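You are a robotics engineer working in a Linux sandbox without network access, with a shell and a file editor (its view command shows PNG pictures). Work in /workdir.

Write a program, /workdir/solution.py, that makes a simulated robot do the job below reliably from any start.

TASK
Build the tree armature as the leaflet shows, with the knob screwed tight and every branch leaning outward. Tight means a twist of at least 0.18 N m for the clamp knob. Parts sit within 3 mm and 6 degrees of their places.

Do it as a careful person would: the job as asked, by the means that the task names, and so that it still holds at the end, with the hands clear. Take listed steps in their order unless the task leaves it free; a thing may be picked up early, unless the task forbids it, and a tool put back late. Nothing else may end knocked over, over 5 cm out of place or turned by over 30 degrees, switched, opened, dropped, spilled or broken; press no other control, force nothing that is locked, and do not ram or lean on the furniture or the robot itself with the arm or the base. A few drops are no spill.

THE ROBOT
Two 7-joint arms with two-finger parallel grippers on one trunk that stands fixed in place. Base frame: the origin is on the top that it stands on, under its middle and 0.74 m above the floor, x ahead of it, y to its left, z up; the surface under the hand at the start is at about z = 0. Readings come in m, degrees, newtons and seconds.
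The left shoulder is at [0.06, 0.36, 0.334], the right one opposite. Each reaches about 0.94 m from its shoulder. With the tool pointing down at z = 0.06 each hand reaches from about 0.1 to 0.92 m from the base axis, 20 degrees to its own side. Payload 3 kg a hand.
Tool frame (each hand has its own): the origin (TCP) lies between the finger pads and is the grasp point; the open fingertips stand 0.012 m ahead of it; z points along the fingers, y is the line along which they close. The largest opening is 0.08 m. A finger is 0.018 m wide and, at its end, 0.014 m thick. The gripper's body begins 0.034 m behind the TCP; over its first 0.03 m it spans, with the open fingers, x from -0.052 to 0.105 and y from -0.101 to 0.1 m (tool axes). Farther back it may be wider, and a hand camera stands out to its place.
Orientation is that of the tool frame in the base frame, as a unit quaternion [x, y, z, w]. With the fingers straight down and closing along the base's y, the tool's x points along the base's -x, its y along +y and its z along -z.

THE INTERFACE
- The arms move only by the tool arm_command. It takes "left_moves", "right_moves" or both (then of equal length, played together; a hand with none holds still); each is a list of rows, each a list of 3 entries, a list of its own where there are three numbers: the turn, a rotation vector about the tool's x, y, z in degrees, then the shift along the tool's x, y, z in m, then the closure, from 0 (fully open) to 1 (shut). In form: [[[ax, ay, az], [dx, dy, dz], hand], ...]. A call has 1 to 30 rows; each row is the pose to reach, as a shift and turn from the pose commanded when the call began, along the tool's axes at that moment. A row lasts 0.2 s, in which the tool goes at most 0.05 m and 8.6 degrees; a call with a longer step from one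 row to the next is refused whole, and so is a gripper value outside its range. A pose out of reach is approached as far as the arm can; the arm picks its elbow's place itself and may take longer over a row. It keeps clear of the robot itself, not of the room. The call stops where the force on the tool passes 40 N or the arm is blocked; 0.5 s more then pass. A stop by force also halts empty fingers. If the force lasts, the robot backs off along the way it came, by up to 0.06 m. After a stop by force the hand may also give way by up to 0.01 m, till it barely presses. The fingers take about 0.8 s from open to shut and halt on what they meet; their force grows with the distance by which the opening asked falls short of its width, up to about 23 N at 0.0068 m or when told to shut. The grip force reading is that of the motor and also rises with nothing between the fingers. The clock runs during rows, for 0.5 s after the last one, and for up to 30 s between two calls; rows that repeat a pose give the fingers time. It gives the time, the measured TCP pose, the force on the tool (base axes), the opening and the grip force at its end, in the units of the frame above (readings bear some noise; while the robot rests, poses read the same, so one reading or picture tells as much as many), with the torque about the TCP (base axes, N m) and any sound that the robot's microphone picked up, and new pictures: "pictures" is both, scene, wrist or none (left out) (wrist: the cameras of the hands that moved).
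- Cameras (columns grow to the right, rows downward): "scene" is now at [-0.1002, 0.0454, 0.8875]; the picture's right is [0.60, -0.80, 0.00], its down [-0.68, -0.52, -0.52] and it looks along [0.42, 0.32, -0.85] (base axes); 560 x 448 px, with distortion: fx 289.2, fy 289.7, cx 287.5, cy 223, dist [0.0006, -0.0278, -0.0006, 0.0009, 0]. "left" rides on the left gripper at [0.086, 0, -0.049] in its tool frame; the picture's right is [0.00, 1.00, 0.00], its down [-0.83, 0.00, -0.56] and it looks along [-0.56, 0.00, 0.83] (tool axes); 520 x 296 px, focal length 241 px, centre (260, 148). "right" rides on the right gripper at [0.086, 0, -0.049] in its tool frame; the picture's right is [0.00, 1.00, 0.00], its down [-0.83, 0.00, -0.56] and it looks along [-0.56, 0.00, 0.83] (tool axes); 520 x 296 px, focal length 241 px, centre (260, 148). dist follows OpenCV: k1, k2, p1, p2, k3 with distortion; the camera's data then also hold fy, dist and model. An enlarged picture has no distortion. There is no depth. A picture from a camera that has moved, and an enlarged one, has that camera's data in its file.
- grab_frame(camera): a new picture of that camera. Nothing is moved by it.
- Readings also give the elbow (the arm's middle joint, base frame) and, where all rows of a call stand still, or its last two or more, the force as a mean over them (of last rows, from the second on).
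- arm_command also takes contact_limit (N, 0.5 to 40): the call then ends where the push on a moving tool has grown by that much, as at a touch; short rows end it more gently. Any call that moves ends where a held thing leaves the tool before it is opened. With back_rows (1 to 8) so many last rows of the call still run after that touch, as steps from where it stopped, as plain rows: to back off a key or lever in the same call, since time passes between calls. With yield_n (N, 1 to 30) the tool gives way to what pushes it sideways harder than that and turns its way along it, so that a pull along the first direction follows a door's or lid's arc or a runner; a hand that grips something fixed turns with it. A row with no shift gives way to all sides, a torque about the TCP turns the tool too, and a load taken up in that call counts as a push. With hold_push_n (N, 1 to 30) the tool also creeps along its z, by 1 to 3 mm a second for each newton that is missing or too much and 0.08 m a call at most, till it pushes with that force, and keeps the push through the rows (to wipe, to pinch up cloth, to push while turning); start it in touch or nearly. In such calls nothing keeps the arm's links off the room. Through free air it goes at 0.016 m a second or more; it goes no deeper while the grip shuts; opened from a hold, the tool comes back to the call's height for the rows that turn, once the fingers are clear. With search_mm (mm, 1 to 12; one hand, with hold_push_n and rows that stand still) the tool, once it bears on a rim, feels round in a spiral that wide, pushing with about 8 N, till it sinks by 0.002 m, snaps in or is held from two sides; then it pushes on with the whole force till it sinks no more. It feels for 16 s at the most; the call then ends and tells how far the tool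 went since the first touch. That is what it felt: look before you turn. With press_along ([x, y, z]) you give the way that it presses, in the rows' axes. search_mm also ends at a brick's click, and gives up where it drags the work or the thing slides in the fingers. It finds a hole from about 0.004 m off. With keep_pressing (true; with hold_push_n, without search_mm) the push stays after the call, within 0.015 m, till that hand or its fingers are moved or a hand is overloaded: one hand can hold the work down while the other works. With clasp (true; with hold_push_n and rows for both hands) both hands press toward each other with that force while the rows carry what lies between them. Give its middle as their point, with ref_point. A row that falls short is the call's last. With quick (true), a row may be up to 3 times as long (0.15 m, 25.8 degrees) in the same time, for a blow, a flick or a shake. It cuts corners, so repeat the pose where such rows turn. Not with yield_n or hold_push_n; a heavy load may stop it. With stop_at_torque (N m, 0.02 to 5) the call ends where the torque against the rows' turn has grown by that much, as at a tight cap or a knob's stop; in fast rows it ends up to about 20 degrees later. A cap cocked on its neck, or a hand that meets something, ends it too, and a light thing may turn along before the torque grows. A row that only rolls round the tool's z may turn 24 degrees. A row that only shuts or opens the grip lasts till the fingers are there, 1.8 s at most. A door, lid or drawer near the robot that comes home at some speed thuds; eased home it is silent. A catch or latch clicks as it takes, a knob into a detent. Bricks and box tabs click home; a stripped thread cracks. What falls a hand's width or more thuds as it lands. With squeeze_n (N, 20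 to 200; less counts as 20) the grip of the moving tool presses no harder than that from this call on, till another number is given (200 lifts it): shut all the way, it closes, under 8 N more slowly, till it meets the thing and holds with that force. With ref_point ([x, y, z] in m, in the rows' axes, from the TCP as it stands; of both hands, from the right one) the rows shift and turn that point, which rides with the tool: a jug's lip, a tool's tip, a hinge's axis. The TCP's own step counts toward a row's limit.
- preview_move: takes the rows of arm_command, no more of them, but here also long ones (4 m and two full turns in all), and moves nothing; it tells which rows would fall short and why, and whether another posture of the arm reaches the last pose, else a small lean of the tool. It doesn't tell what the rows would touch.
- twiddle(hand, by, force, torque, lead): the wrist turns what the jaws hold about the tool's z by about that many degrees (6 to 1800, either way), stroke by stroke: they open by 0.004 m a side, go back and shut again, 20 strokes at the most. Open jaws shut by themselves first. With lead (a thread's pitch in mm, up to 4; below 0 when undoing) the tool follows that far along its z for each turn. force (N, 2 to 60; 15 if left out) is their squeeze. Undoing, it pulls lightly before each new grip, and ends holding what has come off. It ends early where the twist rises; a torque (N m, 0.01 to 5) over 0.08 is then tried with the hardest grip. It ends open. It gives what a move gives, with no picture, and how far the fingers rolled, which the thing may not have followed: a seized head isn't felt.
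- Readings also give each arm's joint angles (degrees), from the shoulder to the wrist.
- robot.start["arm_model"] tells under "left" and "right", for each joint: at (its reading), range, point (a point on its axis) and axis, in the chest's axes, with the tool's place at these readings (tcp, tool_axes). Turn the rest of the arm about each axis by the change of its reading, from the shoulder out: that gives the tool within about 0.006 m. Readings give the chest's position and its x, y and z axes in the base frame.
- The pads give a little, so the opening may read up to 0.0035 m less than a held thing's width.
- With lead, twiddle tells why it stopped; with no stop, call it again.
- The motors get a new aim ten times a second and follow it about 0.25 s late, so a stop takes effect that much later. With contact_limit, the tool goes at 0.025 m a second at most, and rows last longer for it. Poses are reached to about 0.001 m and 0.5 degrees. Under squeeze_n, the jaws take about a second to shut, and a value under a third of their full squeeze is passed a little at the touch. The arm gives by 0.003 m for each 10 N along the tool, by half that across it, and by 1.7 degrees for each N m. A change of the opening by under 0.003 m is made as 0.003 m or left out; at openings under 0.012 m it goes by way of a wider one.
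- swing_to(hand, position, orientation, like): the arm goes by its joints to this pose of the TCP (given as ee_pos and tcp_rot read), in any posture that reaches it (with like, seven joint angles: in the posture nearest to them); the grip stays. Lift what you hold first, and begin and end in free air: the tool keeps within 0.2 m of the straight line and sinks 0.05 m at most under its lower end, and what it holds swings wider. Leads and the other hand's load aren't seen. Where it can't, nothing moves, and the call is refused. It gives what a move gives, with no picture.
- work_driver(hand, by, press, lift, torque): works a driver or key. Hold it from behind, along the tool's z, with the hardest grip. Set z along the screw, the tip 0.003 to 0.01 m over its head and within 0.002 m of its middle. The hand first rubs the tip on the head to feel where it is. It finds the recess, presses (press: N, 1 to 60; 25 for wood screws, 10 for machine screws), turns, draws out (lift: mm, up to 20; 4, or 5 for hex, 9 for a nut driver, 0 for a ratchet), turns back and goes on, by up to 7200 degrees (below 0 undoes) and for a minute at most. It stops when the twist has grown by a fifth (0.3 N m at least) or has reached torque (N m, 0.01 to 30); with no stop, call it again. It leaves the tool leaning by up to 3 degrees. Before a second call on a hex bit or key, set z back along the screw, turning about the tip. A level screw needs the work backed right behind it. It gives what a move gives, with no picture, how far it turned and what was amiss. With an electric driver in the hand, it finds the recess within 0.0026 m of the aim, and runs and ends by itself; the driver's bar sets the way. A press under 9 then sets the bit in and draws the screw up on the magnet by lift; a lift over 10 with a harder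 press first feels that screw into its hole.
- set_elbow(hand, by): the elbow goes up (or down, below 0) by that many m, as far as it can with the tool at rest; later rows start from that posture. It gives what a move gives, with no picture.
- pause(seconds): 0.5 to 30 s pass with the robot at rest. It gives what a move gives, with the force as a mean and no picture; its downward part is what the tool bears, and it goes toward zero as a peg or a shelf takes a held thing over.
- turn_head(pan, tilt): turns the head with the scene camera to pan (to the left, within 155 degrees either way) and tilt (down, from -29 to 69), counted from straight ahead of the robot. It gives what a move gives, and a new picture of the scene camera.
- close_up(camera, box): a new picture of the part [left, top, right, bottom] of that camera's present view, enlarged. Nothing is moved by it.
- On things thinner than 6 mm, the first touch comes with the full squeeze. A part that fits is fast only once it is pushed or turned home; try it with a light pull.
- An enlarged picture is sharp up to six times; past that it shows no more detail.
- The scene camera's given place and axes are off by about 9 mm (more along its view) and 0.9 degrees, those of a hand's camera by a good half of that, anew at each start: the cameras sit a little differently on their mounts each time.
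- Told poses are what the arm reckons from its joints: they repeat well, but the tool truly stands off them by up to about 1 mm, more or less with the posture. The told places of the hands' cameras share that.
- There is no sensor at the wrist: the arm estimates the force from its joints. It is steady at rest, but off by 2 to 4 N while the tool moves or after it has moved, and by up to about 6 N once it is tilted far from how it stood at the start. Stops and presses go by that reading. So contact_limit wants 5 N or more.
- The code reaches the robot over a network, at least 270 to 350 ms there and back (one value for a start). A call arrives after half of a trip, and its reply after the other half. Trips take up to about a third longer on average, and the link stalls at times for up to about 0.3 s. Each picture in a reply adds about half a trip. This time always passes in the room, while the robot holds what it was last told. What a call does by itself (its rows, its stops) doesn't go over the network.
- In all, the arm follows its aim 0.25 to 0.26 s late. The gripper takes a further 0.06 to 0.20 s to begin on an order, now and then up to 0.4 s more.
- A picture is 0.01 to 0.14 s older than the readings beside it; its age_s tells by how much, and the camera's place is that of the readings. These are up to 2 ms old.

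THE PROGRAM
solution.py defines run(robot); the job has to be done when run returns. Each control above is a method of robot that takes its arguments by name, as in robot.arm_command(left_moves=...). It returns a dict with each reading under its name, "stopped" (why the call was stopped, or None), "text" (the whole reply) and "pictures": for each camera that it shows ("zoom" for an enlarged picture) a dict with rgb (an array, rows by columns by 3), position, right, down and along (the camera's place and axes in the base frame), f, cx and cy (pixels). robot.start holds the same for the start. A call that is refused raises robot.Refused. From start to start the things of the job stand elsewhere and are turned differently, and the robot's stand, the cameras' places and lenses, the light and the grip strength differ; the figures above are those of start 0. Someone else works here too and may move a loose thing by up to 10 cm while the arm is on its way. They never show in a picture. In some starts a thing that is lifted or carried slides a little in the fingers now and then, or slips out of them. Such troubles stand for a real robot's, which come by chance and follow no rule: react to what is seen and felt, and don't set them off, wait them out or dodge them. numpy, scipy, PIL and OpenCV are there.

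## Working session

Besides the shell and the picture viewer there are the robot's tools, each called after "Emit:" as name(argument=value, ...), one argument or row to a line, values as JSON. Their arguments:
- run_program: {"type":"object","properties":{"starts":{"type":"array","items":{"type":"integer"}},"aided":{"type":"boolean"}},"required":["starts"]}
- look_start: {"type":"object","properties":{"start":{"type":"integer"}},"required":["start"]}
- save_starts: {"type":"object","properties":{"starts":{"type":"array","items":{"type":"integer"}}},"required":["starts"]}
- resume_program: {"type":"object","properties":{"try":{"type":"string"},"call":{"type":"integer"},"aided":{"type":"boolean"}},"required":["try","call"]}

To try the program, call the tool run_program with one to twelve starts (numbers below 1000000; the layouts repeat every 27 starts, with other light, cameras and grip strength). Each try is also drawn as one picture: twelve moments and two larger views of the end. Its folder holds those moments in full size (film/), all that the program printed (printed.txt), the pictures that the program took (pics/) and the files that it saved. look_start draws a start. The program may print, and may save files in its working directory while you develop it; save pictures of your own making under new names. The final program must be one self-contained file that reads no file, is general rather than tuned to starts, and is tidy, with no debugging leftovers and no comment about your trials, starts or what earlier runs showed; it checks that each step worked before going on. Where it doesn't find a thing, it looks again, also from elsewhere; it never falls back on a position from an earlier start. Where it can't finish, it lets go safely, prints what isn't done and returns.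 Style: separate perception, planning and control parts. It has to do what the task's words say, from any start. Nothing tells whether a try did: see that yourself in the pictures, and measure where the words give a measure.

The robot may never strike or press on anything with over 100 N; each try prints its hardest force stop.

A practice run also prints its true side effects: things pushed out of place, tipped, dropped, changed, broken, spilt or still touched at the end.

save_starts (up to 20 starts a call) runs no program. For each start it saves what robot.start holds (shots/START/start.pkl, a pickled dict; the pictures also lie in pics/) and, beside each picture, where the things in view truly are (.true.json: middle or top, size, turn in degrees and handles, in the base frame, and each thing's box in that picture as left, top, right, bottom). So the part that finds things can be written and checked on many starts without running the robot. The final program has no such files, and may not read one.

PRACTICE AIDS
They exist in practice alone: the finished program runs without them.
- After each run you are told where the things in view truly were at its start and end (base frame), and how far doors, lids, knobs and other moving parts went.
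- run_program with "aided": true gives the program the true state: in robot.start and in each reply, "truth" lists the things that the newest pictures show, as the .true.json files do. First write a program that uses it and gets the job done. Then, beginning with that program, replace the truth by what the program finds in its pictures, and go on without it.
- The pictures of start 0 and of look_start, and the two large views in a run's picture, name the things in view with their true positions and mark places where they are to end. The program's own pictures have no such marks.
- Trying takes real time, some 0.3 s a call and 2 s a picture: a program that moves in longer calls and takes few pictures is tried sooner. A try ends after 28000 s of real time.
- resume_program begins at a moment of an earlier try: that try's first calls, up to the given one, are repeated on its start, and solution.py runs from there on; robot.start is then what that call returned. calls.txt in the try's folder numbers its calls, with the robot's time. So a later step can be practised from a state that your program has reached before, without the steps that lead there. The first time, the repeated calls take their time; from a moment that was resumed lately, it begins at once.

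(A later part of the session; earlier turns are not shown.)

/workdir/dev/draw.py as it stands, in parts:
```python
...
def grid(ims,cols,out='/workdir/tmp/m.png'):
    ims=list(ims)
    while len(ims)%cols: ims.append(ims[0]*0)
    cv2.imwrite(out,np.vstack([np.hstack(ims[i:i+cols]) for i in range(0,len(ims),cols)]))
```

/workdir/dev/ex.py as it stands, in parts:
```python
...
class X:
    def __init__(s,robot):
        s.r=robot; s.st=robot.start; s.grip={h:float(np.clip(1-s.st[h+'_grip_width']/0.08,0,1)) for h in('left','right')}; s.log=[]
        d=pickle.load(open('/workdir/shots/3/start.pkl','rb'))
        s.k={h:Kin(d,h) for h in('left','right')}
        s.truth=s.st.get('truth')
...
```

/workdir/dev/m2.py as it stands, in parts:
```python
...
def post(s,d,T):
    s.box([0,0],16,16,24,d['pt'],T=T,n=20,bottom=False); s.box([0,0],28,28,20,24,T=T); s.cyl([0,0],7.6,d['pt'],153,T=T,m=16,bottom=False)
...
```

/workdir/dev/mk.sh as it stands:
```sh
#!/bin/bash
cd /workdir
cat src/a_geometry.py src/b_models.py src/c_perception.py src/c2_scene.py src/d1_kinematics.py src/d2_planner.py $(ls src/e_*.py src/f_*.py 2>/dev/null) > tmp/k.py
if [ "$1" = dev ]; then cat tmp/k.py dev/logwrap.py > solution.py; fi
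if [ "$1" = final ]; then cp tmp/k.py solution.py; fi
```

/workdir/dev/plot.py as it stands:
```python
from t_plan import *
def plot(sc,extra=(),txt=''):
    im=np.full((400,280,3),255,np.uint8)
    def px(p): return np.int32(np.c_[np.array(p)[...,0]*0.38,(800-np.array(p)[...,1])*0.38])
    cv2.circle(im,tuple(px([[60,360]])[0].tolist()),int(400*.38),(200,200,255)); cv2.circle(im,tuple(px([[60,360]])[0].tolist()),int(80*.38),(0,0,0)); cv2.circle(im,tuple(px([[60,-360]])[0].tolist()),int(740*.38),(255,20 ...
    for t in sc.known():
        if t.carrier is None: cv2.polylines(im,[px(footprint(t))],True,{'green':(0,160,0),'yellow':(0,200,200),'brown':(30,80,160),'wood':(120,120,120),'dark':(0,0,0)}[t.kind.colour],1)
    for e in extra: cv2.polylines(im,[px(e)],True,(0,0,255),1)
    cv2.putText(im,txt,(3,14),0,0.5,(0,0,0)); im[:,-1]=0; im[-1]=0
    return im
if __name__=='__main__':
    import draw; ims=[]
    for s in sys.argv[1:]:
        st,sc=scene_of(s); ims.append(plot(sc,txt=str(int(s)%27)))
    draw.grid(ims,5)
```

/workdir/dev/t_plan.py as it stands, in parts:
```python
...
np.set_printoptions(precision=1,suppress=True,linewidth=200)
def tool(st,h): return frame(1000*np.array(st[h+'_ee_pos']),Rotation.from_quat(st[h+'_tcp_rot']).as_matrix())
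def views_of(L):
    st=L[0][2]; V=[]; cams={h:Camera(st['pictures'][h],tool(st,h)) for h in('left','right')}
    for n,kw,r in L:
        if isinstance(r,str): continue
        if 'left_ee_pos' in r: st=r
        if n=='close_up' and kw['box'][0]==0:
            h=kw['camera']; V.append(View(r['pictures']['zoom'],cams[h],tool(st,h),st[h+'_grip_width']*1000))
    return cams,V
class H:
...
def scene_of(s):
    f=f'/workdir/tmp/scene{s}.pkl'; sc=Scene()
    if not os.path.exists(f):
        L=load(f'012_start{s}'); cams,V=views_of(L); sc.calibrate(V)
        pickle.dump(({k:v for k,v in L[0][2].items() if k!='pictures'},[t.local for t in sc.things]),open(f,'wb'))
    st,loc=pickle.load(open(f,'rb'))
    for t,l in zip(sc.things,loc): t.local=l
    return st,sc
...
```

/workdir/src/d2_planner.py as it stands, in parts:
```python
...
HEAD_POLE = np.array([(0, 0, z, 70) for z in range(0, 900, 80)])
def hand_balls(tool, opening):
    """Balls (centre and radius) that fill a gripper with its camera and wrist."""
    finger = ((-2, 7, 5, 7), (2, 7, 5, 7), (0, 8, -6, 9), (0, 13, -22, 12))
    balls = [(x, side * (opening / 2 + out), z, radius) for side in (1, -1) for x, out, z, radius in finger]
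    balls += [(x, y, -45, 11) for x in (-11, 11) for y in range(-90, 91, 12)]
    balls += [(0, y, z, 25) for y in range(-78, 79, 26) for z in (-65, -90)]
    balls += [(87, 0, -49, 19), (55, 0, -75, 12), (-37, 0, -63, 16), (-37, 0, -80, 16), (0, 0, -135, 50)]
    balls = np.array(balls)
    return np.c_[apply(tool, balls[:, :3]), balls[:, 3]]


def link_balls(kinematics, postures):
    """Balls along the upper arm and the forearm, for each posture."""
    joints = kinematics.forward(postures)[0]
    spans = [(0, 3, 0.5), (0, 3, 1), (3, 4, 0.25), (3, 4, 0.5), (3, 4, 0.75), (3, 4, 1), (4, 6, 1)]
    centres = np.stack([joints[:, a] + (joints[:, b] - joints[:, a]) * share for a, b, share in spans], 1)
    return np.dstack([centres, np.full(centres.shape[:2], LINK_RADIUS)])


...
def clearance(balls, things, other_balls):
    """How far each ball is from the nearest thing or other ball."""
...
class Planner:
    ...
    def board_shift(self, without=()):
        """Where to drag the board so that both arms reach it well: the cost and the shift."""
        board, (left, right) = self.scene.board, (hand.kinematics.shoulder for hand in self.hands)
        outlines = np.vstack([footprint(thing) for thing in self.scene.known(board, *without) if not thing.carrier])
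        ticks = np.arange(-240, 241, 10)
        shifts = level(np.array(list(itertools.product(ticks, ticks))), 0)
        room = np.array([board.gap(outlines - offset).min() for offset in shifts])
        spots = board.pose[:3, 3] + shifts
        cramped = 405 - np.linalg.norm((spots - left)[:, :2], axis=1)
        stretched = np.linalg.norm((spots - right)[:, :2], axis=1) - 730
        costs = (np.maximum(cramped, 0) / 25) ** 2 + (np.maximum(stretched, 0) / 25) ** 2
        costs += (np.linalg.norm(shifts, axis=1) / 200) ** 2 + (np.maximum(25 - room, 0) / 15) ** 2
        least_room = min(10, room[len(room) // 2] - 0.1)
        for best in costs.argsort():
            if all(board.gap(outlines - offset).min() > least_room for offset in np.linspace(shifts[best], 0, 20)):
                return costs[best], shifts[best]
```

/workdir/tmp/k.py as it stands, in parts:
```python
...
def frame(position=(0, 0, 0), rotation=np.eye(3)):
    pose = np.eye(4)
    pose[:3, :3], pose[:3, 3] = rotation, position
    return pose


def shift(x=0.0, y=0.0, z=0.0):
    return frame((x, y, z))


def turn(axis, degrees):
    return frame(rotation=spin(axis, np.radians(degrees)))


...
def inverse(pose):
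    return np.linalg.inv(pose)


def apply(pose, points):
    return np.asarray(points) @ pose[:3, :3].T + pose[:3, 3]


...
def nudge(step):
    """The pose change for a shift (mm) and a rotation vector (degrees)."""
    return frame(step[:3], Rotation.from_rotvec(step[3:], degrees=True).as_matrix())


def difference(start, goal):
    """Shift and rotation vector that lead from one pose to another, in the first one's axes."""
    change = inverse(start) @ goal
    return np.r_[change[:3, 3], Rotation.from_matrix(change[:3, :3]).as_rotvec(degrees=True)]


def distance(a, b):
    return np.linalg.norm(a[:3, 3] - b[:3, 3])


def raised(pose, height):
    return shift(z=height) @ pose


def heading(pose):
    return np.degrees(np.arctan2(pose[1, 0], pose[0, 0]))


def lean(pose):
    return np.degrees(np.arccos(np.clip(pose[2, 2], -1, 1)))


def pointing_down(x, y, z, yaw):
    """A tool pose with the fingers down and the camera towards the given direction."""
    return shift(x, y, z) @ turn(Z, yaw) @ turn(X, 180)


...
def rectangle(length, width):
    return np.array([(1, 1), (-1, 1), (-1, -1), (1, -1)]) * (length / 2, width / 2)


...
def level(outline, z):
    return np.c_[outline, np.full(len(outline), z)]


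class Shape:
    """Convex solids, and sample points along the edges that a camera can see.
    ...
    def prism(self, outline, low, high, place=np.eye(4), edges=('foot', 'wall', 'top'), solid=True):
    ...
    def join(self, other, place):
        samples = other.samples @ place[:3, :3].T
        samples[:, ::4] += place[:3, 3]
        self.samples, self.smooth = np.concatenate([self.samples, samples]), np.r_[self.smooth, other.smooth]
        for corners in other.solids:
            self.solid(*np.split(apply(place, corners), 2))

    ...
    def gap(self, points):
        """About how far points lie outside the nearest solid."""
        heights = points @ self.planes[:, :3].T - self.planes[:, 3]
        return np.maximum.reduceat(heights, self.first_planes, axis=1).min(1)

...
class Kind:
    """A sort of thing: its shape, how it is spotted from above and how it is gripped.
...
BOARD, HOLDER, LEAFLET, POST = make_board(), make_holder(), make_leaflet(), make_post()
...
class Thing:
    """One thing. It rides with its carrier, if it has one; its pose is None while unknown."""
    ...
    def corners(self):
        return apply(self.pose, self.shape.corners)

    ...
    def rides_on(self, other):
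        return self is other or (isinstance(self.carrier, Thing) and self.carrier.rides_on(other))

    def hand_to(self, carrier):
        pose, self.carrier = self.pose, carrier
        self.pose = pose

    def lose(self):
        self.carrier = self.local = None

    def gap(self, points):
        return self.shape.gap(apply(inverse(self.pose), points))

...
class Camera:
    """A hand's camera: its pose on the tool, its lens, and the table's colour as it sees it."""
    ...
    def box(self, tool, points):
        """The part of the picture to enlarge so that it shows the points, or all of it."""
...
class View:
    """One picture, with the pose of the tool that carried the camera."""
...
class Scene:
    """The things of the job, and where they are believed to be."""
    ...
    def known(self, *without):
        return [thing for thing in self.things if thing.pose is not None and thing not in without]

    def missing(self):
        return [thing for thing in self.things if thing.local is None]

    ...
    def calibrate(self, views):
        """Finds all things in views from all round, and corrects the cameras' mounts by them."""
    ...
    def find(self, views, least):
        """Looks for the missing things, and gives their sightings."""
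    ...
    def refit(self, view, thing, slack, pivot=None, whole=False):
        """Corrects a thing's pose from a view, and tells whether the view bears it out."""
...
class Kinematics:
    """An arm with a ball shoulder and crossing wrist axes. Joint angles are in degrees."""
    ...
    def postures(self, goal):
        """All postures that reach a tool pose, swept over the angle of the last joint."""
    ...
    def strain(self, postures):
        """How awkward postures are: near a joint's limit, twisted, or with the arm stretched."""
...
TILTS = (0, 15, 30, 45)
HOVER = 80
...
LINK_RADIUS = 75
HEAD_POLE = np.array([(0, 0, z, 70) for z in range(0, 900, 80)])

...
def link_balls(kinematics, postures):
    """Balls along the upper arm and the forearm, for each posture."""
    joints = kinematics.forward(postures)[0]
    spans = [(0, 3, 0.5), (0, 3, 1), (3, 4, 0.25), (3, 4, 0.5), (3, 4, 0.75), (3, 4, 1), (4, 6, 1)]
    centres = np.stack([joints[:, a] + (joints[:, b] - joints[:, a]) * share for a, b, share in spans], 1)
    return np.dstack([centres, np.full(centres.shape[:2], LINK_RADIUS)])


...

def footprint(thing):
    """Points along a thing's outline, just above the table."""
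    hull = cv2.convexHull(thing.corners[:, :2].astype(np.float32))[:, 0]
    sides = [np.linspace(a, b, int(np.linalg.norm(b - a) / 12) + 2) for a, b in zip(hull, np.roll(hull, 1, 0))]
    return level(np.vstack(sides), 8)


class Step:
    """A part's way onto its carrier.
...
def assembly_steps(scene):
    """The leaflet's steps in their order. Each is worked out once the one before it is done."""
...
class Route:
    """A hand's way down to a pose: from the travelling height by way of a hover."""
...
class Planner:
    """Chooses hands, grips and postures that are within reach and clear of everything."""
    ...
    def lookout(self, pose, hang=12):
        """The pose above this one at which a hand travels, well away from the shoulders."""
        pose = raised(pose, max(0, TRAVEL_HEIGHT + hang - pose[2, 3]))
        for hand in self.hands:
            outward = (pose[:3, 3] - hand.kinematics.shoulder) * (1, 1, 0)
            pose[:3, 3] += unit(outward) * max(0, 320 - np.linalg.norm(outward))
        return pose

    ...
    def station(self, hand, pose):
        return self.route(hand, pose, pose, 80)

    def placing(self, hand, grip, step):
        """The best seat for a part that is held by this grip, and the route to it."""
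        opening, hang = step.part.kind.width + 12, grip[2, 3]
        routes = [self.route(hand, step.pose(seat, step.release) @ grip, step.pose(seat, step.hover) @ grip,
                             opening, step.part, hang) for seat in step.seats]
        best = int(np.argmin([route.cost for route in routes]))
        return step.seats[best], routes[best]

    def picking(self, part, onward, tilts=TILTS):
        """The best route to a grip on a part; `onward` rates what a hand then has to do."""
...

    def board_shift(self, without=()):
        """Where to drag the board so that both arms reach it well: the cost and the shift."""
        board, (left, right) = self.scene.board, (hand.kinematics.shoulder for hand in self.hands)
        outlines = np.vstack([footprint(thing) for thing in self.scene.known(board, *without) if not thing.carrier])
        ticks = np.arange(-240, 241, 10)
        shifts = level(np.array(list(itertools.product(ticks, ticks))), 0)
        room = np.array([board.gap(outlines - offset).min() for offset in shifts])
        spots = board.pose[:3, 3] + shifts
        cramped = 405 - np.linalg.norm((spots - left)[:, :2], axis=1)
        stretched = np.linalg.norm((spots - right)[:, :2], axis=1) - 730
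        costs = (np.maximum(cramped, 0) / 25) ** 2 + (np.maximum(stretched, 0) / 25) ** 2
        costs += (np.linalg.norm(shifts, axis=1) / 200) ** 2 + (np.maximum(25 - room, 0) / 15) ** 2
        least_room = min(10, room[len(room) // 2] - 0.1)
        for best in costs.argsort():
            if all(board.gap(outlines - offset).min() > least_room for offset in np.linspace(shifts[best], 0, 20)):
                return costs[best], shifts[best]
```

View /workdir/tmp/m.png

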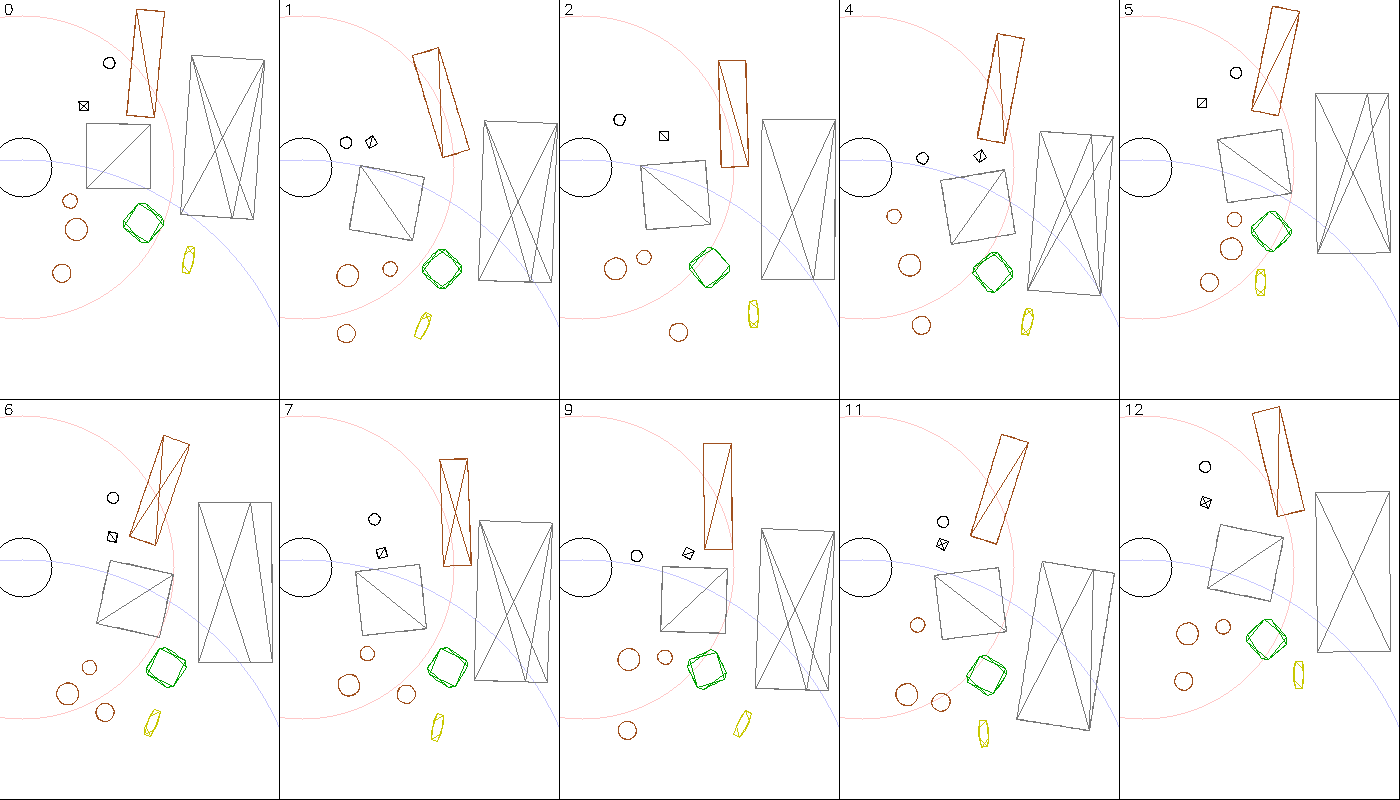

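```bash
cd /workdir; python - <<'E'
p='src/d2_planner.py'; s=open(p).read()
s=s[:s.index('    def board_shift(')]+'''    def dragging(self):
        """Where to drag the board so that both arms reach it well: its lane, shift and the parts in the way."""
        board, (left, right) = self.scene.board, (hand.kinematics.shoulder for hand in self.hands)
        outlines = {thing: footprint(thing) for thing in self.scene.known(board) if not thing.carrier}
        shifts = table_grid(range(-260, 261, 10), range(-260, 261, 10))
        cramped = 410 - np.linalg.norm((board.pose[:3, 3] + shifts - left)[:, :2], axis=1)
        stretched = np.linalg.norm((board.pose[:3, 3] + shifts - right)[:, :2], axis=1) - 720
        costs = (np.maximum([cramped, stretched], 0) ** 2).sum(0) / 25 ** 2 + (shifts ** 2).sum(1) / 250 ** 2
        best, least = None, np.inf
        for cost, offset in sorted(zip(costs, shifts), key=lambda pair: pair[0]):
            if cost > least:
                break
            lane = Thing('lane', Kind(Shape().prism(outline_of([*board.corners, *(board.corners + offset)]), 0, 20,
                                                    edges=())), None, np.eye(4))
            in_the_way = []
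            for thing, points in outlines.items():
                if lane.gap(points).min() < min(12, board.gap(points).min() - 0.5):
                    in_the_way.append(thing)
                    cost += 1 if thing.kind.grips else np.inf
                else:
                    cost += (max(30 - board.gap(points - offset).min(), 0) / 15) ** 2
            if cost < least:
                best, least = (lane, offset, in_the_way), cost
        return best

    def setting_down(self, part, *keep_clear):
        """The step that puts a part on a free place among the job's things."""
        spots = table_grid(range(160, 521, 20), range(20, 601, 20))
        room = np.min([thing.gap(spots + 8 * Z) for thing in [*self.scene.known(part), *keep_clear]], axis=0)
        room = np.minimum(room - part.shape.radius, 60)
        for hand in self.hands:
            room = np.minimum(room, np.linalg.norm((spots - hand.kinematics.shoulder)[:, :2], axis=1) / 3 - 50)
        worth, seats = room - np.linalg.norm(spots - part.pose[:3, 3], axis=1) / 30, []
        for _ in range(3):
            best = spots[worth.argmax()]
            if room[worth.argmax()] > 15:
                seats += [frame(best) @ turn(Z, heading(part.pose) + angle) for angle in range(0, 360, 90)]
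            worth[np.linalg.norm(spots - best, axis=1) < 120] = -np.inf
        return Step(part, TABLE, seats, 0, HOVER)
'''
s=s.replace('''def footprint(thing):
    """Points along a thing's outline, just above the table."""
    hull = cv2.convexHull(thing.corners[:, :2].astype(np.float32))[:, 0]
''','''def table_grid(xs, ys):
    return level(np.array(list(itertools.product(xs, ys))), 0.0)


def outline_of(points):
    return cv2.convexHull(np.array(points, np.float32)[:, :2].round(1))[:, 0].astype(float)


def footprint(thing):
    """Points along a thing's outline, just above the table."""
    hull = outline_of(thing.corners)
''')
s=s.replace("HEAD_POLE = np","TABLE = Thing('table', Kind(Shape()), None, np.eye(4))\nHEAD_POLE = np")
s=s.replace('''        best = int(np.argmin([route.cost for route in routes]))
        return step.seats[best], routes[best]
''','''        return min(zip(step.seats, routes), key=lambda pair: pair[1].cost, default=(None, Route(hand, *[None] * 3)))
''')
open(p,'w').write(s)
E
cat > src/e_control.py <<'E'


# ------------------------------------------------------------------- control

class Trouble(Exception):
    """Something didn't go as planned."""


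class Link:
    """The connection to the robot, with its latest readings."""

    def __init__(self, robot):
        self.robot, self.reading = robot, robot.start

    def call(self, control, **arguments):
        try:
            reply = getattr(self.robot, control)(**arguments)
        except self.robot.Refused as refusal:
            raise Trouble(f'{control} was refused: {refusal}') from refusal
        if 'left_ee_pos' in reply:
            self.reading = reply
        return reply


class Hand:
    """One arm with its gripper and camera."""

    def __init__(self, link, side):
        self.link, self.side = link, side
        self.kinematics = Kinematics(link.reading, side)
        self.camera = Camera(link.reading['pictures'][side], self.pose)
        self.asked_opening = 80

    @property
    def pose(self):
        position, rotation = (self.link.reading[self.side + name] for name in ('_ee_pos', '_tcp_rot'))
        return frame(1000 * np.array(position), Rotation.from_quat(rotation).as_matrix())

    @property
    def opening(self):
        return 1000 * self.link.reading[self.side + '_grip_width']

    def is_near(self, pose, reach=60, angle=35):
        away = difference(self.pose, pose)
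        return np.linalg.norm(away[:3]) < reach and np.linalg.norm(away[3:]) < angle

    def play(self, path, **options):
        """Sends poses as rows, and gives the reason if they were stopped."""
        steps = [difference(self.pose, pose) for pose in path]
        rows = [[step[3:].tolist(), (step[:3] / 1000).tolist(), 1 - self.asked_opening / 80] for step in steps]
        return self.link.call('arm_command', **{self.side + '_moves': rows}, **options)['stopped']

    def line(self, goal, stride):
        move = difference(self.pose, goal)
        count = int(max(np.linalg.norm(move[:3]) / stride, np.linalg.norm(move[3:]) / 7)) + 1
        return [self.pose @ nudge(move * share) for share in np.linspace(0, 1, count + 1)[1:]]

    def glide(self, goal):
        """Goes straight through free air, and comes to rest."""
        stopped = self.play(self.line(goal, 35) + [goal] * 2)
        if stopped or not self.is_near(goal, 5, 3):
            raise Trouble(f'the {self.side} hand fell short: {stopped}')

    def feel(self, goal, force=8):
        """Goes slowly, till it is there or meets something."""
        return self.play(self.line(goal, 5) + [goal], contact_limit=force)

    def swing(self, goal, posture):
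        stopped = self.link.call('swing_to', hand=self.side, position=(goal[:3, 3] / 1000).tolist(),
                                 orientation=Rotation.from_matrix(goal[:3, :3]).as_quat().tolist(),
                                 like=posture.tolist())['stopped']
        if stopped:
            raise Trouble(f'the {self.side} arm was stopped: {stopped}')

    def set_jaws(self, opening):
        self.asked_opening = float(opening)
        self.play([self.pose] * 3)

    def screw(self, lead, torque):
        """Turns what is between the jaws clockwise, and tells whether it reached the torque."""
        stopped = self.link.call('twiddle', hand=self.side, by=1800, lead=lead, torque=torque)['stopped']
        self.asked_opening = self.opening
        return 'torque asked' in (stopped or '')

    def look(self, points=None):
        """Takes a picture without distortion, enlarged round the points if any are given."""
        reply = self.link.call('close_up', camera=self.side, box=self.camera.box(self.pose, points))
        return View(reply['pictures']['zoom'], self.camera, self.pose, self.opening)
E
cat > src/f_job.py <<'E'


# ----------------------------------------------------------------------- job

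STATIONS = [('right', 370, 40, -90), ('right', 370, 40, 180), ('right', 370, 40, 0),
            ('left', 400, 430, 90), ('left', 400, 430, 180), ('left', 400, 430, -90), ('left', 400, 430, 0)]
MORE_STATIONS = [('left', 330, 600, 90), ('left', 330, 600, 0), ('left', 450, 250, 180), ('left', 450, 250, 0),
                 ('right', 300, 100, 0), ('right', 300, -60, 180), ('right', 450, -60, 180)]
ON_TABLE_SLACK = (3, 3, 1, 0.1, 0.1, 3)
POST_SLACK = (0.4, 0.4, 0.4, 1.2, 1.2, 1.2)
SEATED_SLACK = (0.7, 0.7, 0.8, 1.5, 1.5, 2.5)
HELD_SLACK = (1.5, 0.8, 2, 0.7, 2.5, 2)
RETRY_OFFSETS = [(0, 0), (0, 0), (1.2, 0), (-1.2, 0), (0, 1.2), (0, -1.2)]


class Job:
    """Builds the armature step by step, and looks whether each step has worked."""

    def __init__(self, robot):
        link = Link(robot)
        self.hands = {side: Hand(link, side) for side in ('left', 'right')}
        self.scene = Scene()
        self.planner = Planner(self.scene, list(self.hands.values()))

    def held_by(self, hand):
        return next((thing for thing in self.scene.things if thing.carrier is hand), None)

    def travel(self, route):
        """Brings a hand to a route's hover, with the other hand out of the way."""
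        for hand, parking in self.planner.parking.items():
            if hand is not route.hand and not hand.is_near(parking.goal, 10, 10):
                self.follow(parking)
        self.follow(route)

    def follow(self, route):
        hand, load = route.hand, self.held_by(route.hand)
        if np.isinf(route.cost):
            raise Trouble('there is no clear way for either hand')
        try:
            if not hand.is_near(route.hover):
                hand.glide(self.planner.lookout(hand.pose, hand.pose[2, 3] - load.pose[2, 3] if load else 12))
                hand.swing(route.lookout, route.posture)
            hand.glide(route.hover)
        except Trouble:
            self.planner.failed.append(route)
            raise

    def views_from(self, stations):
        for side, x, y, yaw in stations:
            hand = self.hands[side]
            try:
                self.travel(self.planner.station(hand, pointing_down(x, y, 320, yaw)))
            except Trouble:
                continue
            yield hand.look()

    def survey(self):
        views = list(self.views_from(STATIONS))
        self.scene.calibrate(views)
        self.search(views, MORE_STATIONS)

    def search(self, views=(), stations=STATIONS + MORE_STATIONS):
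        """Looks from one place after another till nothing is missing."""
        views, more = list(views), self.views_from(stations)
        while self.scene.missing():
            view = next(more, None)
            if view is None:
                self.scene.find(views, 0.45)
                break
            views.append(view)
            self.scene.find(views, 0.7)
        if self.scene.missing():
            raise Trouble('not found: ' + ', '.join(thing.name for thing in self.scene.missing()))

    def sight(self, hand, thing, focus=None):
        """Finds a thing exactly, from the one on the table upwards. Tells whether it was there."""
        scene, root = self.scene, thing.root
        chain = [link for link in (scene.post, thing) if thing.rides_on(link) and link is not root]
        root.pose = shift(*root.pose[:2, 3]) @ turn(Z, heading(root.pose))
        if not scene.refit(hand.look(root.corners), root, ON_TABLE_SLACK):
            root.lose()
            return False
        view = chain and hand.look(thing.corners if focus is None else focus)
        for link in dict.fromkeys(chain):
            if link is scene.post:
                seen = scene.refit(view, link, POST_SLACK, link.pose @ shift(z=20), whole=True)
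            else:
                seen = scene.refit(view, link, SEATED_SLACK)
            if not seen:
                return False
        return True

    def sight_load(self, hand):
        """Measures how the part sits in the fingers."""
        part = self.held_by(hand)
        view = hand.look(part.corners)
        if not any(self.scene.refit(view, part, factor * np.array(HELD_SLACK), hand.pose) for factor in (1, 3)):
            raise Trouble(f'the {part.name} is not seen in the fingers')

    def reach(self, part, onward, tilts=TILTS):
        """Brings a hand down round a part, after a close look at it."""
        seen = False
        for _ in range(5):
            self.search()
            route = self.planner.picking(part, onward, tilts)
            if route is None:
                raise Trouble(f'the {part.name} is out of reach')
            hand = route.hand
            if seen and hand.is_near(route.hover, 15, 25):
                break
            self.travel(route)
            hand.set_jaws(part.kind.opening)
            seen = self.sight(hand, part)
        else:
            raise Trouble(f'the {part.name} is not seen clearly')
        hand.glide(route.hover)
        hand.feel(route.goal)
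        if not hand.is_near(route.goal, 2.5, 2):
            hand.glide(route.hover)
            raise Trouble(f'the fingers did not get round the {part.name}')
        return route

    def grip(self, part, onward):
        route = self.reach(part, onward)
        hand = route.hand
        hand.set_jaws(0)
        if abs(hand.opening + 1 - part.kind.width) > 3.5:
            hand.set_jaws(part.kind.opening)
            hand.glide(route.hover)
            raise Trouble(f'the grip missed the {part.name}')
        part.hand_to(hand)
        return route

    def fetch(self, step):
        """Lifts a step's part, unless it is held already, and brings it over its seat."""
        part = step.part
        if not isinstance(part.carrier, Hand):
            route = self.grip(part, lambda hand, grip: self.planner.placing(hand, grip, step)[1].cost)
            route.hand.glide(route.hover)
        self.search()
        seat, route = self.planner.placing(part.carrier, inverse(part.local), step)
        self.travel(route)
        return route.hand, seat

    def let_go(self, hand, carrier, seat):
        part = self.held_by(hand)
        hand.set_jaws(part.kind.width + 12)
        part.carrier, part.local = carrier, seat
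        hand.glide(raised(hand.pose, HOVER))

    def set_down(self, part, *keep_clear):
        step = self.planner.setting_down(part, *keep_clear)
        hand, seat = self.fetch(step)
        hand.glide(step.pose(seat, 35) @ inverse(part.local))
        hand.feel(step.pose(seat, -2) @ inverse(part.local))
        self.let_go(hand, None, seat)

    def place_board(self):
        """Drags the board to where both hands can work over it."""
        board = self.scene.board
        for _ in range(5):
            self.search()
            lane, offset, in_the_way = self.planner.dragging()
            if np.linalg.norm(offset) < 15:
                return
            if in_the_way:
                self.set_down(in_the_way[0], lane)
                continue
            start = board.pose
            goal = frame(offset) @ start
            route = self.grip(board, lambda hand, grip: self.planner.route(
                hand, goal @ grip, raised(goal @ grip, HOVER), BOARD.opening, board).cost)
            if distance(start, board.pose) < 8:
                route.hand.feel(frame(offset) @ route.hand.pose, 25)
            self.let_go(route.hand, None, board.pose)
            self.sight(route.hand, board)

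    def insert(self, hand, step, seat, offset):
        """Lowers the held part onto its seat, and tells whether it went on."""
        def tool(height):
            aim = step.pose(seat, height) @ inverse(step.part.local)
            return frame(hand.pose[:3, :2] @ offset * (1, 1, 0)) @ aim

        hand.glide(tool(step.entry + 6))
        hand.feel(tool(step.release or -2))
        if difference(step.pose(seat, step.release), step.part.pose)[2] < 2.5:
            return True
        hand.glide(raised(hand.pose, 10))
        return False

    def mount(self, step):
        part = step.part
        for offset in RETRY_OFFSETS:
            hand, seat = self.fetch(step)
            focus = apply(step.pose(seat, step.entry), [(x, y, z) for x, y in rectangle(50, 50) for z in (-30, 5)])
            if not self.sight(hand, step.carrier, focus):
                continue
            self.sight_load(hand)
            if self.insert(hand, step, seat, offset):
                self.let_go(hand, step.carrier, seat)
                if not self.sight(hand, part):
                    print(f'the {part.name} is not seen in its place')
                return
        raise Trouble(f'the {part.name} does not go on')

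    def tighten(self):
        knob = self.scene.knob
        route = self.reach(knob, lambda hand, grip: 0, tilts=(0,))
        tight = any(route.hand.screw(lead=1.25, torque=0.3) for _ in range(6))
        knob.local = shift(z=142)
        route.hand.glide(raised(route.hand.pose, HOVER))
        self.sight(route.hand, knob)
        if not tight:
            raise Trouble('the knob did not get tight')

    def attempt(self, action, *arguments):
        for tries_left in range(3, -1, -1):
            try:
                return action(*arguments)
            except Trouble as trouble:
                print(trouble)
                if not tries_left:
                    raise

    def build(self):
        self.survey()
        self.attempt(self.place_board)
        for step in assembly_steps(self.scene):
            self.attempt(self.mount, step)
            if step.part is self.scene.knob:
                self.attempt(self.tighten)
        for route in self.planner.parking.values():
            self.follow(route)


def run(robot):
    Job(robot).build()
E
dev/mk.sh
cat > dev/t_mock.py <<'E'
from plot import *
import k,draw
class Fake:
    class Refused(Exception): pass
    def __init__(s,st): s.start=dict(st); s.st=dict(st); s.n=0
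    def put(s,h,p):
        s.st=dict(s.st); s.st[h+'_ee_pos']=list(p[:3,3]/1000); s.st[h+'_tcp_rot']=list(Rotation.from_matrix(p[:3,:3]).as_quat()); s.st['stopped']=None
    def arm_command(s,**kw):
        for h in('left','right'):
            if h+'_moves' in kw:
                r=kw[h+'_moves']; assert len(r)<=30 or print('rows',len(r)) is None
                s.put(h,tool(s.st,h)@nudge(np.r_[1000*np.array(r[-1][1]),r[-1][0]])); s.st[h+'_grip_width']=max(0.08*(1-r[-1][2]),s.w/1000 if r[-1][2]==1 else 0)
        return s.st
    def swing_to(s,hand,position,orientation,like):
        s.put(hand,frame(1000*np.array(position),Rotation.from_quat(orientation).as_matrix())); return s.st
    def twiddle(s,**kw): return dict(s.st,stopped='torque asked')
ims=[]
for s in sys.argv[1:]:
    t0=time.time(); st,sc=scene_of(s); st['pictures']=pickle.load(open('/workdir/shots/3/start.pkl','rb'))['pictures']
    F=Fake(st); F.w=0; job=Job(F); job.scene.__dict__.update(sc.__dict__); job.survey=lambda:None
    k.Hand.look=lambda s,p=None:1; k.Scene.refit=lambda *a,**kw:True
    out=[]; pl=job.planner
    def reach(part,*a,_f=job.reach,**kw):
        r=_f(part,*a,**kw); F.w=part.kind.width; out.append(' %s:%s%.0f/%.1f'%(part.name[:3],r.hand.side[0],180-lean(r.goal),r.cost)); return r
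    def fetch(step,_f=job.fetch):
        h,seat=_f(step); out.append('>%.1f'%pl.placing(h,inverse(step.part.local),step)[1].cost)
        if step.part.kind is POST: ims.append(plot(job.scene,txt=str(int(s)%27)))
        return h,seat
    job.reach=reach; job.fetch=fetch
    try: job.build()
    except Trouble as e: out.append(' FAIL %s'%e)
    print(int(s)%27,job.scene.board.pose[:2,3],''.join(out),'%.0fs'%(time.time()-t0),flush=True)
draw.grid(ims,5)
E
python dev/t_mock.py 27 28 29 31 32 33 34 36 38 39
```

```text
rows 55
the large ring is out of reach
the large ring is out of reach
the large ring is out of reach
the large ring is out of reach
0 [361.9  78.8]  fou:l15/0.2>1.4 boa:l30/0.1 boa:l0/0.4 pos:l0/0.2>0.1 FAIL the large ring is out of reach 21s
rows 37
the large ring is out of reach
the large ring is out of reach
the large ring is out of reach
the large ring is out of reach
1 [390.8 125. ]  sma:l0/0.6>1.4 fou:l15/0.1>1.3 boa:r0/0.0 pos:l0/0.0>0.1 FAIL the large ring is out of reach 38s
rows 36
the large ring is out of reach
the large ring is out of reach
the large ring is out of reach
the large ring is out of reach
2 [404.3 146.9]  fou:r0/0.1>0.1 boa:r0/0.0 pos:l0/0.1>0.1 FAIL the large ring is out of reach 21s
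rows 36
the large ring is out of reach
the large ring is out of reach
the large ring is out of reach
the large ring is out of reach
4 [363.4  85. ]  fou:l0/0.5>1.0 boa:r15/0.1 pos:l0/0.2>0.1 FAIL the large ring is out of reach 28s
rows 45
the large ring is out of reach
the large ring is out of reach
the large ring is out of reach
the large ring is out of reach
5 [403.9 153. ]  lar:r15/0.1>0.1 sma:r0/0.7>0.1 fou:l15/0.1>1.8 two:r0/0.1>0.6 boa:r15/0.2 pos:l0/0.1>0.1 FAIL the large ring is out of reach 50s
rows 34
the large ring is out of reach
the large ring is out of reach
the large ring is out of reach
the large ring is out of reach
6 [385.2 117. ]  fou:l15/0.1>0.5 boa:r0/0.0 pos:l15/0.1>0.1 FAIL the large ring is out of reach 27s
the four-way hub is out of reach
the four-way hub is out of reach
the four-way hub is out of reach
the four-way hub is out of reach
7 [292.5 273.4]  med:l15/0.3>0.3 sma:l15/0.9>1.0 FAIL the four-way hub is out of reach 29s
the large ring is out of reach
the large ring is out of reach
the large ring is out of reach
the large ring is out of reach
9 [412.8 193.7]  fou:l0/0.5>0.1 boa:r0/0.0 pos:l0/0.1>0.1 FAIL the large ring is out of reach 27s
rows 39
the large ring is out of reach
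the large ring is out of reach
the large ring is out of reach
the large ring is out of reach
11 [343.6  74.3]  med:l0/0.1>0.9 fou:l15/0.1>0.9 boa:r0/0.0 pos:l0/0.6>0.1 FAIL the large ring is out of reach 28s
rows 54
the large ring is out of reach
the large ring is out of reach
the large ring is out of reach
the large ring is out of reach
12 [380.6 111.1]  sma:r0/0.5>0.5 fou:l0/0.1>2.4 two:r0/0.4>0.1 boa:l15/0.9 pos:l15/0.0>0.2 FAIL the large ring is out of reach 35s
```

```bash
cd /workdir; python - <<'E'
p='src/d2_planner.py'; s=open(p).read()
s=s.replace("cramped = 410 -","cramped = 400 -").replace("axis=1) - 720","axis=1) - 730").replace(".sum(0) / 25 ** 2 + (shifts ** 2).sum(1) / 250 ** 2",".sum(0) / 30 ** 2 + (shifts ** 2).sum(1) / 180 ** 2")
s=s.replace("cost += 1 if thing.kind.grips","cost += 1.3 if thing.kind.grips").replace("(max(30 - board.gap(points - offset).min(), 0) / 15) ** 2","(max(25 - board.gap(points - offset).min(), 0) / 18) ** 2")
s=s.replace("range(20, 601, 20)","range(0, 721, 20)").replace("for _ in range(3):\n            best = spots","for _ in range(4):\n            best = spots")
open(p,'w').write(s)
p='src/e_control.py'; s=open(p).read()
s=s.replace("""np.linalg.norm(move[3:]) / 7)) + 1
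""","""np.linalg.norm(move[3:]) / 7)) + 1
        count = min(count, 28)
""")
open(p,'w').write(s)
E
dev/mk.sh; cat > tmp/d.py <<'E'
import sys; sys.path.insert(0,'/workdir/dev')
from t_plan import *
st,sc=scene_of(29); hands=[H(st,h) for h in('left','right')]; pl=Planner(sc,hands)
sc.board.pose=shift(410,170); sc.post.carrier=sc.board; sc.post.local=shift(z=25)
step=list(assembly_steps(sc))[1]; g=step.part.kind.grips[0]
goal=step.pose(step.seats[0],step.release)@g; print(goal)
b=hand_balls(goal,70); print(clearance(b,sc.known(step.part),HEAD_POLE).min())
print(pl.placing(hands[1],g,step)[1].cost)
b=hand_balls(step.part.pose@g,78); c=clearance(b,sc.known(step.part),HEAD_POLE); print(c.min(),b[c.argmin()],(b[:,2]-b[:,3]).min())
E
python tmp/d.py
```

```text
[[  1.   0.   0. 410.]
 [  0.  -1.  -0. 170.]
 [  0.   0.  -1. 150.]
 [  0.   0.   0.   1.]]
6.0
inf
31.00028140120368 [232.8 103.2  66.   19. ] 4.99971327088986
```

```bash
cd /workdir; cat >> tmp/d.py <<'E'
h=hands[1]; hov=step.pose(step.seats[0],step.hover)@g
for p in (goal,hov,pl.lookout(hov,17)):
    b=hand_balls(p,70); Q=h.kinematics.postures(p); print(p[:3,3],len(Q),clearance(b,sc.known(step.part),pl.surroundings[h]).min())
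    if len(Q):
        q=Q[h.kinematics.strain(Q).argmin()]; l=link_balls(h.kinematics,q)[0]; print(q,clearance(l,sc.known(step.part),pl.surroundings[h]))
for h in hands: r=pl.parking[h]; print(r.cost,r.posture,r.goal[:3,3])
print([ (i,round(pl.route(hands[1],step.part.pose@g,raised(step.part.pose@g,80),78,step.part).cost,1)) for i,g in enumerate(step.part.kind.grips)])
print([ round(pl.placing(hands[1],g,step)[1].cost,1) for i,g in enumerate(step.part.kind.grips)])
E
python tmp/d.py | tail -n +8
```

```text
[410. 170. 150.] 62 6.0
[  55.6   27.8    1.   108.    -0.7   44.2 -123. ] [151.  110.4 110.7 131.  173.7 206.8  -3. ]
[410. 170. 245.] 62 144.42163540833621
[  55.    19.8    1.7  105.    -0.7   55.2 -123. ] [160.1 121.7 105.6 125.7 168.3 223.1 189.1]
[410. 170. 322.] 60 179.36816513258975
[  54.4   15.6    2.4   99.4   -0.7   65.  -123. ] [166.  127.5 108.  120.5 165.2 230.8 212.9]
0.0020482458665584988 [-41.4 -25.7  -2.4 143.7  -1.2  62.  -43. ] [349.9 640.  340. ]
0.002771590725157096 [  4.4 -42.7   1.4 155.8   1.   66.8   5. ] [ 349.9 -330.   340. ]
[(0, 3.7), (1, 3.7), (2, 3.7), (3, inf), (4, inf), (5, inf), (6, 7.7), (7, inf), (8, 3.7), (9, inf), (10, inf), (11, 3.7)]
[inf, inf, inf, inf, inf, inf, inf, inf, inf, inf, inf, inf]
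```

```bash
cd /workdir; sed -i 's/(3, 4, 1), (4, 6, 1)\]/(3, 4, 1)]/; s/(-37, 0, -80, 16), (0, 0, -135, 50)\]/(-37, 0, -80, 16)]\n    balls += [(0, 0, -135, 50), (0, 0, -200, 55)]/' src/d2_planner.py; dev/mk.sh; (python dev/t_mock.py 33 34 36 38 39 > tmp/o2.txt; cp tmp/m.png tmp/m1.png) & python dev/t_mock.py 27 28 29 31 32; wait; cat tmp/o2.txt
```

```text
the two-way hub is out of reach
the two-way hub is out of reach
the two-way hub is out of reach
the two-way hub is out of reach
0 [371.9 128.8]  fou:r0/0.0>0.1 boa:l30/0.1 pos:l0/0.2>0.1 lar:r15/0.1>0.3 med:l15/0.3>0.4 sma:r15/0.3>0.3 fou:r0/0.1>0.8 spa:l30/1.1>1.9 FAIL the two-way hub is out of reach 24s
the long branch is out of reach
the long branch is out of reach
the long branch is out of reach
the long branch is out of reach
1 [410.8 255. ]  boa:r0/0.0 pos:l0/0.0>0.1 lar:l15/0.1>0.4 med:r15/0.1>0.3 sma:r0/0.1>0.7 fou:r0/0.1>0.8 spa:l45/0.3>0.6 two:r0/0.1>0.4 kno:l45/3.9>0.3 kno:r0/0.0 lon:l3/4.5>1.7 lon:l3/3.5>0.4 lon:l3/3.1>0.1 FAIL the long branch is out of reach 36s
the long branch is out of reach
the long branch is out of reach
the long branch is out of reach
the long branch is out of reach
2 [414.3 186.9]  fou:r0/0.1>0.1 boa:r0/0.0 pos:l0/0.1>0.1 lar:l15/1.0>0.5 med:r15/0.1>0.3 sma:r15/0.1>0.3 fou:r0/0.1>0.8 spa:l30/0.4>1.9 two:r0/0.1>0.4 kno:l45/0.6>0.0 kno:r0/0.0 lon:l3/5.1>3.9 lon:l3/5.3>0.0 lon:l3/4.5>0.2 FAIL the long branch is out of reach 43s
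the long branch is out of reach
the long branch is out of reach
the long branch is out of reach
the long branch is out of reach
4 [373.4  95. ]  fou:l0/0.1>0.4 boa:r0/0.0 boa:r0/0.1 pos:l0/0.2>0.1 lar:l15/0.3>0.3 med:l0/0.1>0.7 sma:r15/0.7>0.3 fou:l15/0.2>0.5 spa:r15/0.1>0.4 two:r0/0.1>0.6 kno:l45/0.6>0.1 kno:l0/0.0 lon:l3/5.3>0.1 lon:l3/5.6>0.2 lon:l3/5.8>0.1 FAIL the long branch is out of reach 34s
the long branch is out of reach
the long branch is out of reach
the long branch is out of reach
the long branch is out of reach
5 [403.9 203. ]  lar:r0/0.2>0.1 sma:r0/0.0>0.1 fou:l0/0.1>0.1 boa:r15/0.2 pos:l0/0.1>0.1 lar:r0/0.1>0.7 med:r0/0.1>0.7 sma:r15/0.1>0.3 fou:l0/0.1>0.8 spa:l45/0.4>0.5 two:r0/0.1>0.4 kno:l0/0.2>0.0 kno:l0/0.0 lon:l3/4.6>0.5 lon:l3/4.9>2.2 lon:l3/5.3>0.0 FAIL the long branch is out of reach 60s
the long branch is out of reach
the long branch is out of reach
the long branch is out of reach
the long branch is out of reach
6 [395.2 157. ]  fou:r0/0.1>0.1 boa:r0/0.0 pos:l15/0.1>0.2 lar:r15/0.3>0.3 med:r15/0.1>0.3 sma:r15/0.2>0.3 fou:r0/0.1>0.8 spa:l30/0.3>1.9 two:r0/0.1>0.4 kno:l15/0.2>0.0 kno:l0/0.0 lon:l3/4.9>0.3 lon:l3/5.3>1.3 lon:l3/5.6>0.1 FAIL the long branch is out of reach 48s
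the long branch is out of reach
the long branch is out of reach
the long branch is out of reach
the long branch is out of reach
7 [392.5 163.4]  boa:r0/0.0 fou:l0/0.1>0.3 boa:r0/0.0 pos:l0/0.1>0.1 lar:r15/0.3>0.3 med:r0/0.1>0.7 sma:r0/0.1>0.7 fou:l15/0.1>0.6 spa:l30/0.9>1.9 two:r0/0.1>0.4 kno:l30/0.4>0.1 kno:l0/0.0 lon:l3/5.0>0.2 lon:l3/5.2>4.3 lon:l3/4.4>0.8 FAIL the long branch is out of reach 39s
the long branch is out of reach
the long branch is out of reach
the long branch is out of reach
the long branch is out of reach
9 [422.8 253.7]  boa:r0/0.0 pos:l0/0.1>0.1 lar:r15/0.2>0.3 med:r15/0.2>0.3 sma:r15/0.1>0.3 fou:r15/0.1>0.5 spa:r15/0.2>0.4 two:r0/0.1>0.4 kno:l45/1.3>0.2 kno:r0/0.0 lon:l3/5.5>0.9 lon:l3/5.5>0.4 lon:l3/5.8>0.2 FAIL the long branch is out of reach 31s
the long branch is out of reach
the long branch is out of reach
the long branch is out of reach
the long branch is out of reach
11 [373.6 144.3]  fou:l15/0.1>0.1 boa:r0/0.0 pos:l15/0.1>0.1 lar:l15/0.2>0.4 med:r0/0.1>0.7 sma:r15/0.1>0.3 fou:l15/0.1>0.5 spa:r30/0.8>1.9 two:r0/0.1>0.4 kno:l30/0.1>0.2 kno:l0/0.0 lon:l3/4.9>0.1 lon:l3/5.3>0.3 lon:l3/5.7>0.3 FAIL the long branch is out of reach 34s
the two-way hub is out of reach
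the two-way hub is out of reach
the two-way hub is out of reach
the two-way hub is out of reach
12 [340.6  71.1]  sma:l15/1.2>0.1 fou:l0/0.1>0.1 boa:l15/0.9 boa:l0/0.1 pos:l15/0.0>0.2 lar:r15/0.2>0.3 med:l15/0.4>0.3 sma:l0/0.1>0.7 fou:l0/0.1>0.8 spa:l30/0.3>2.0 FAIL the two-way hub is out of reach 29s
```

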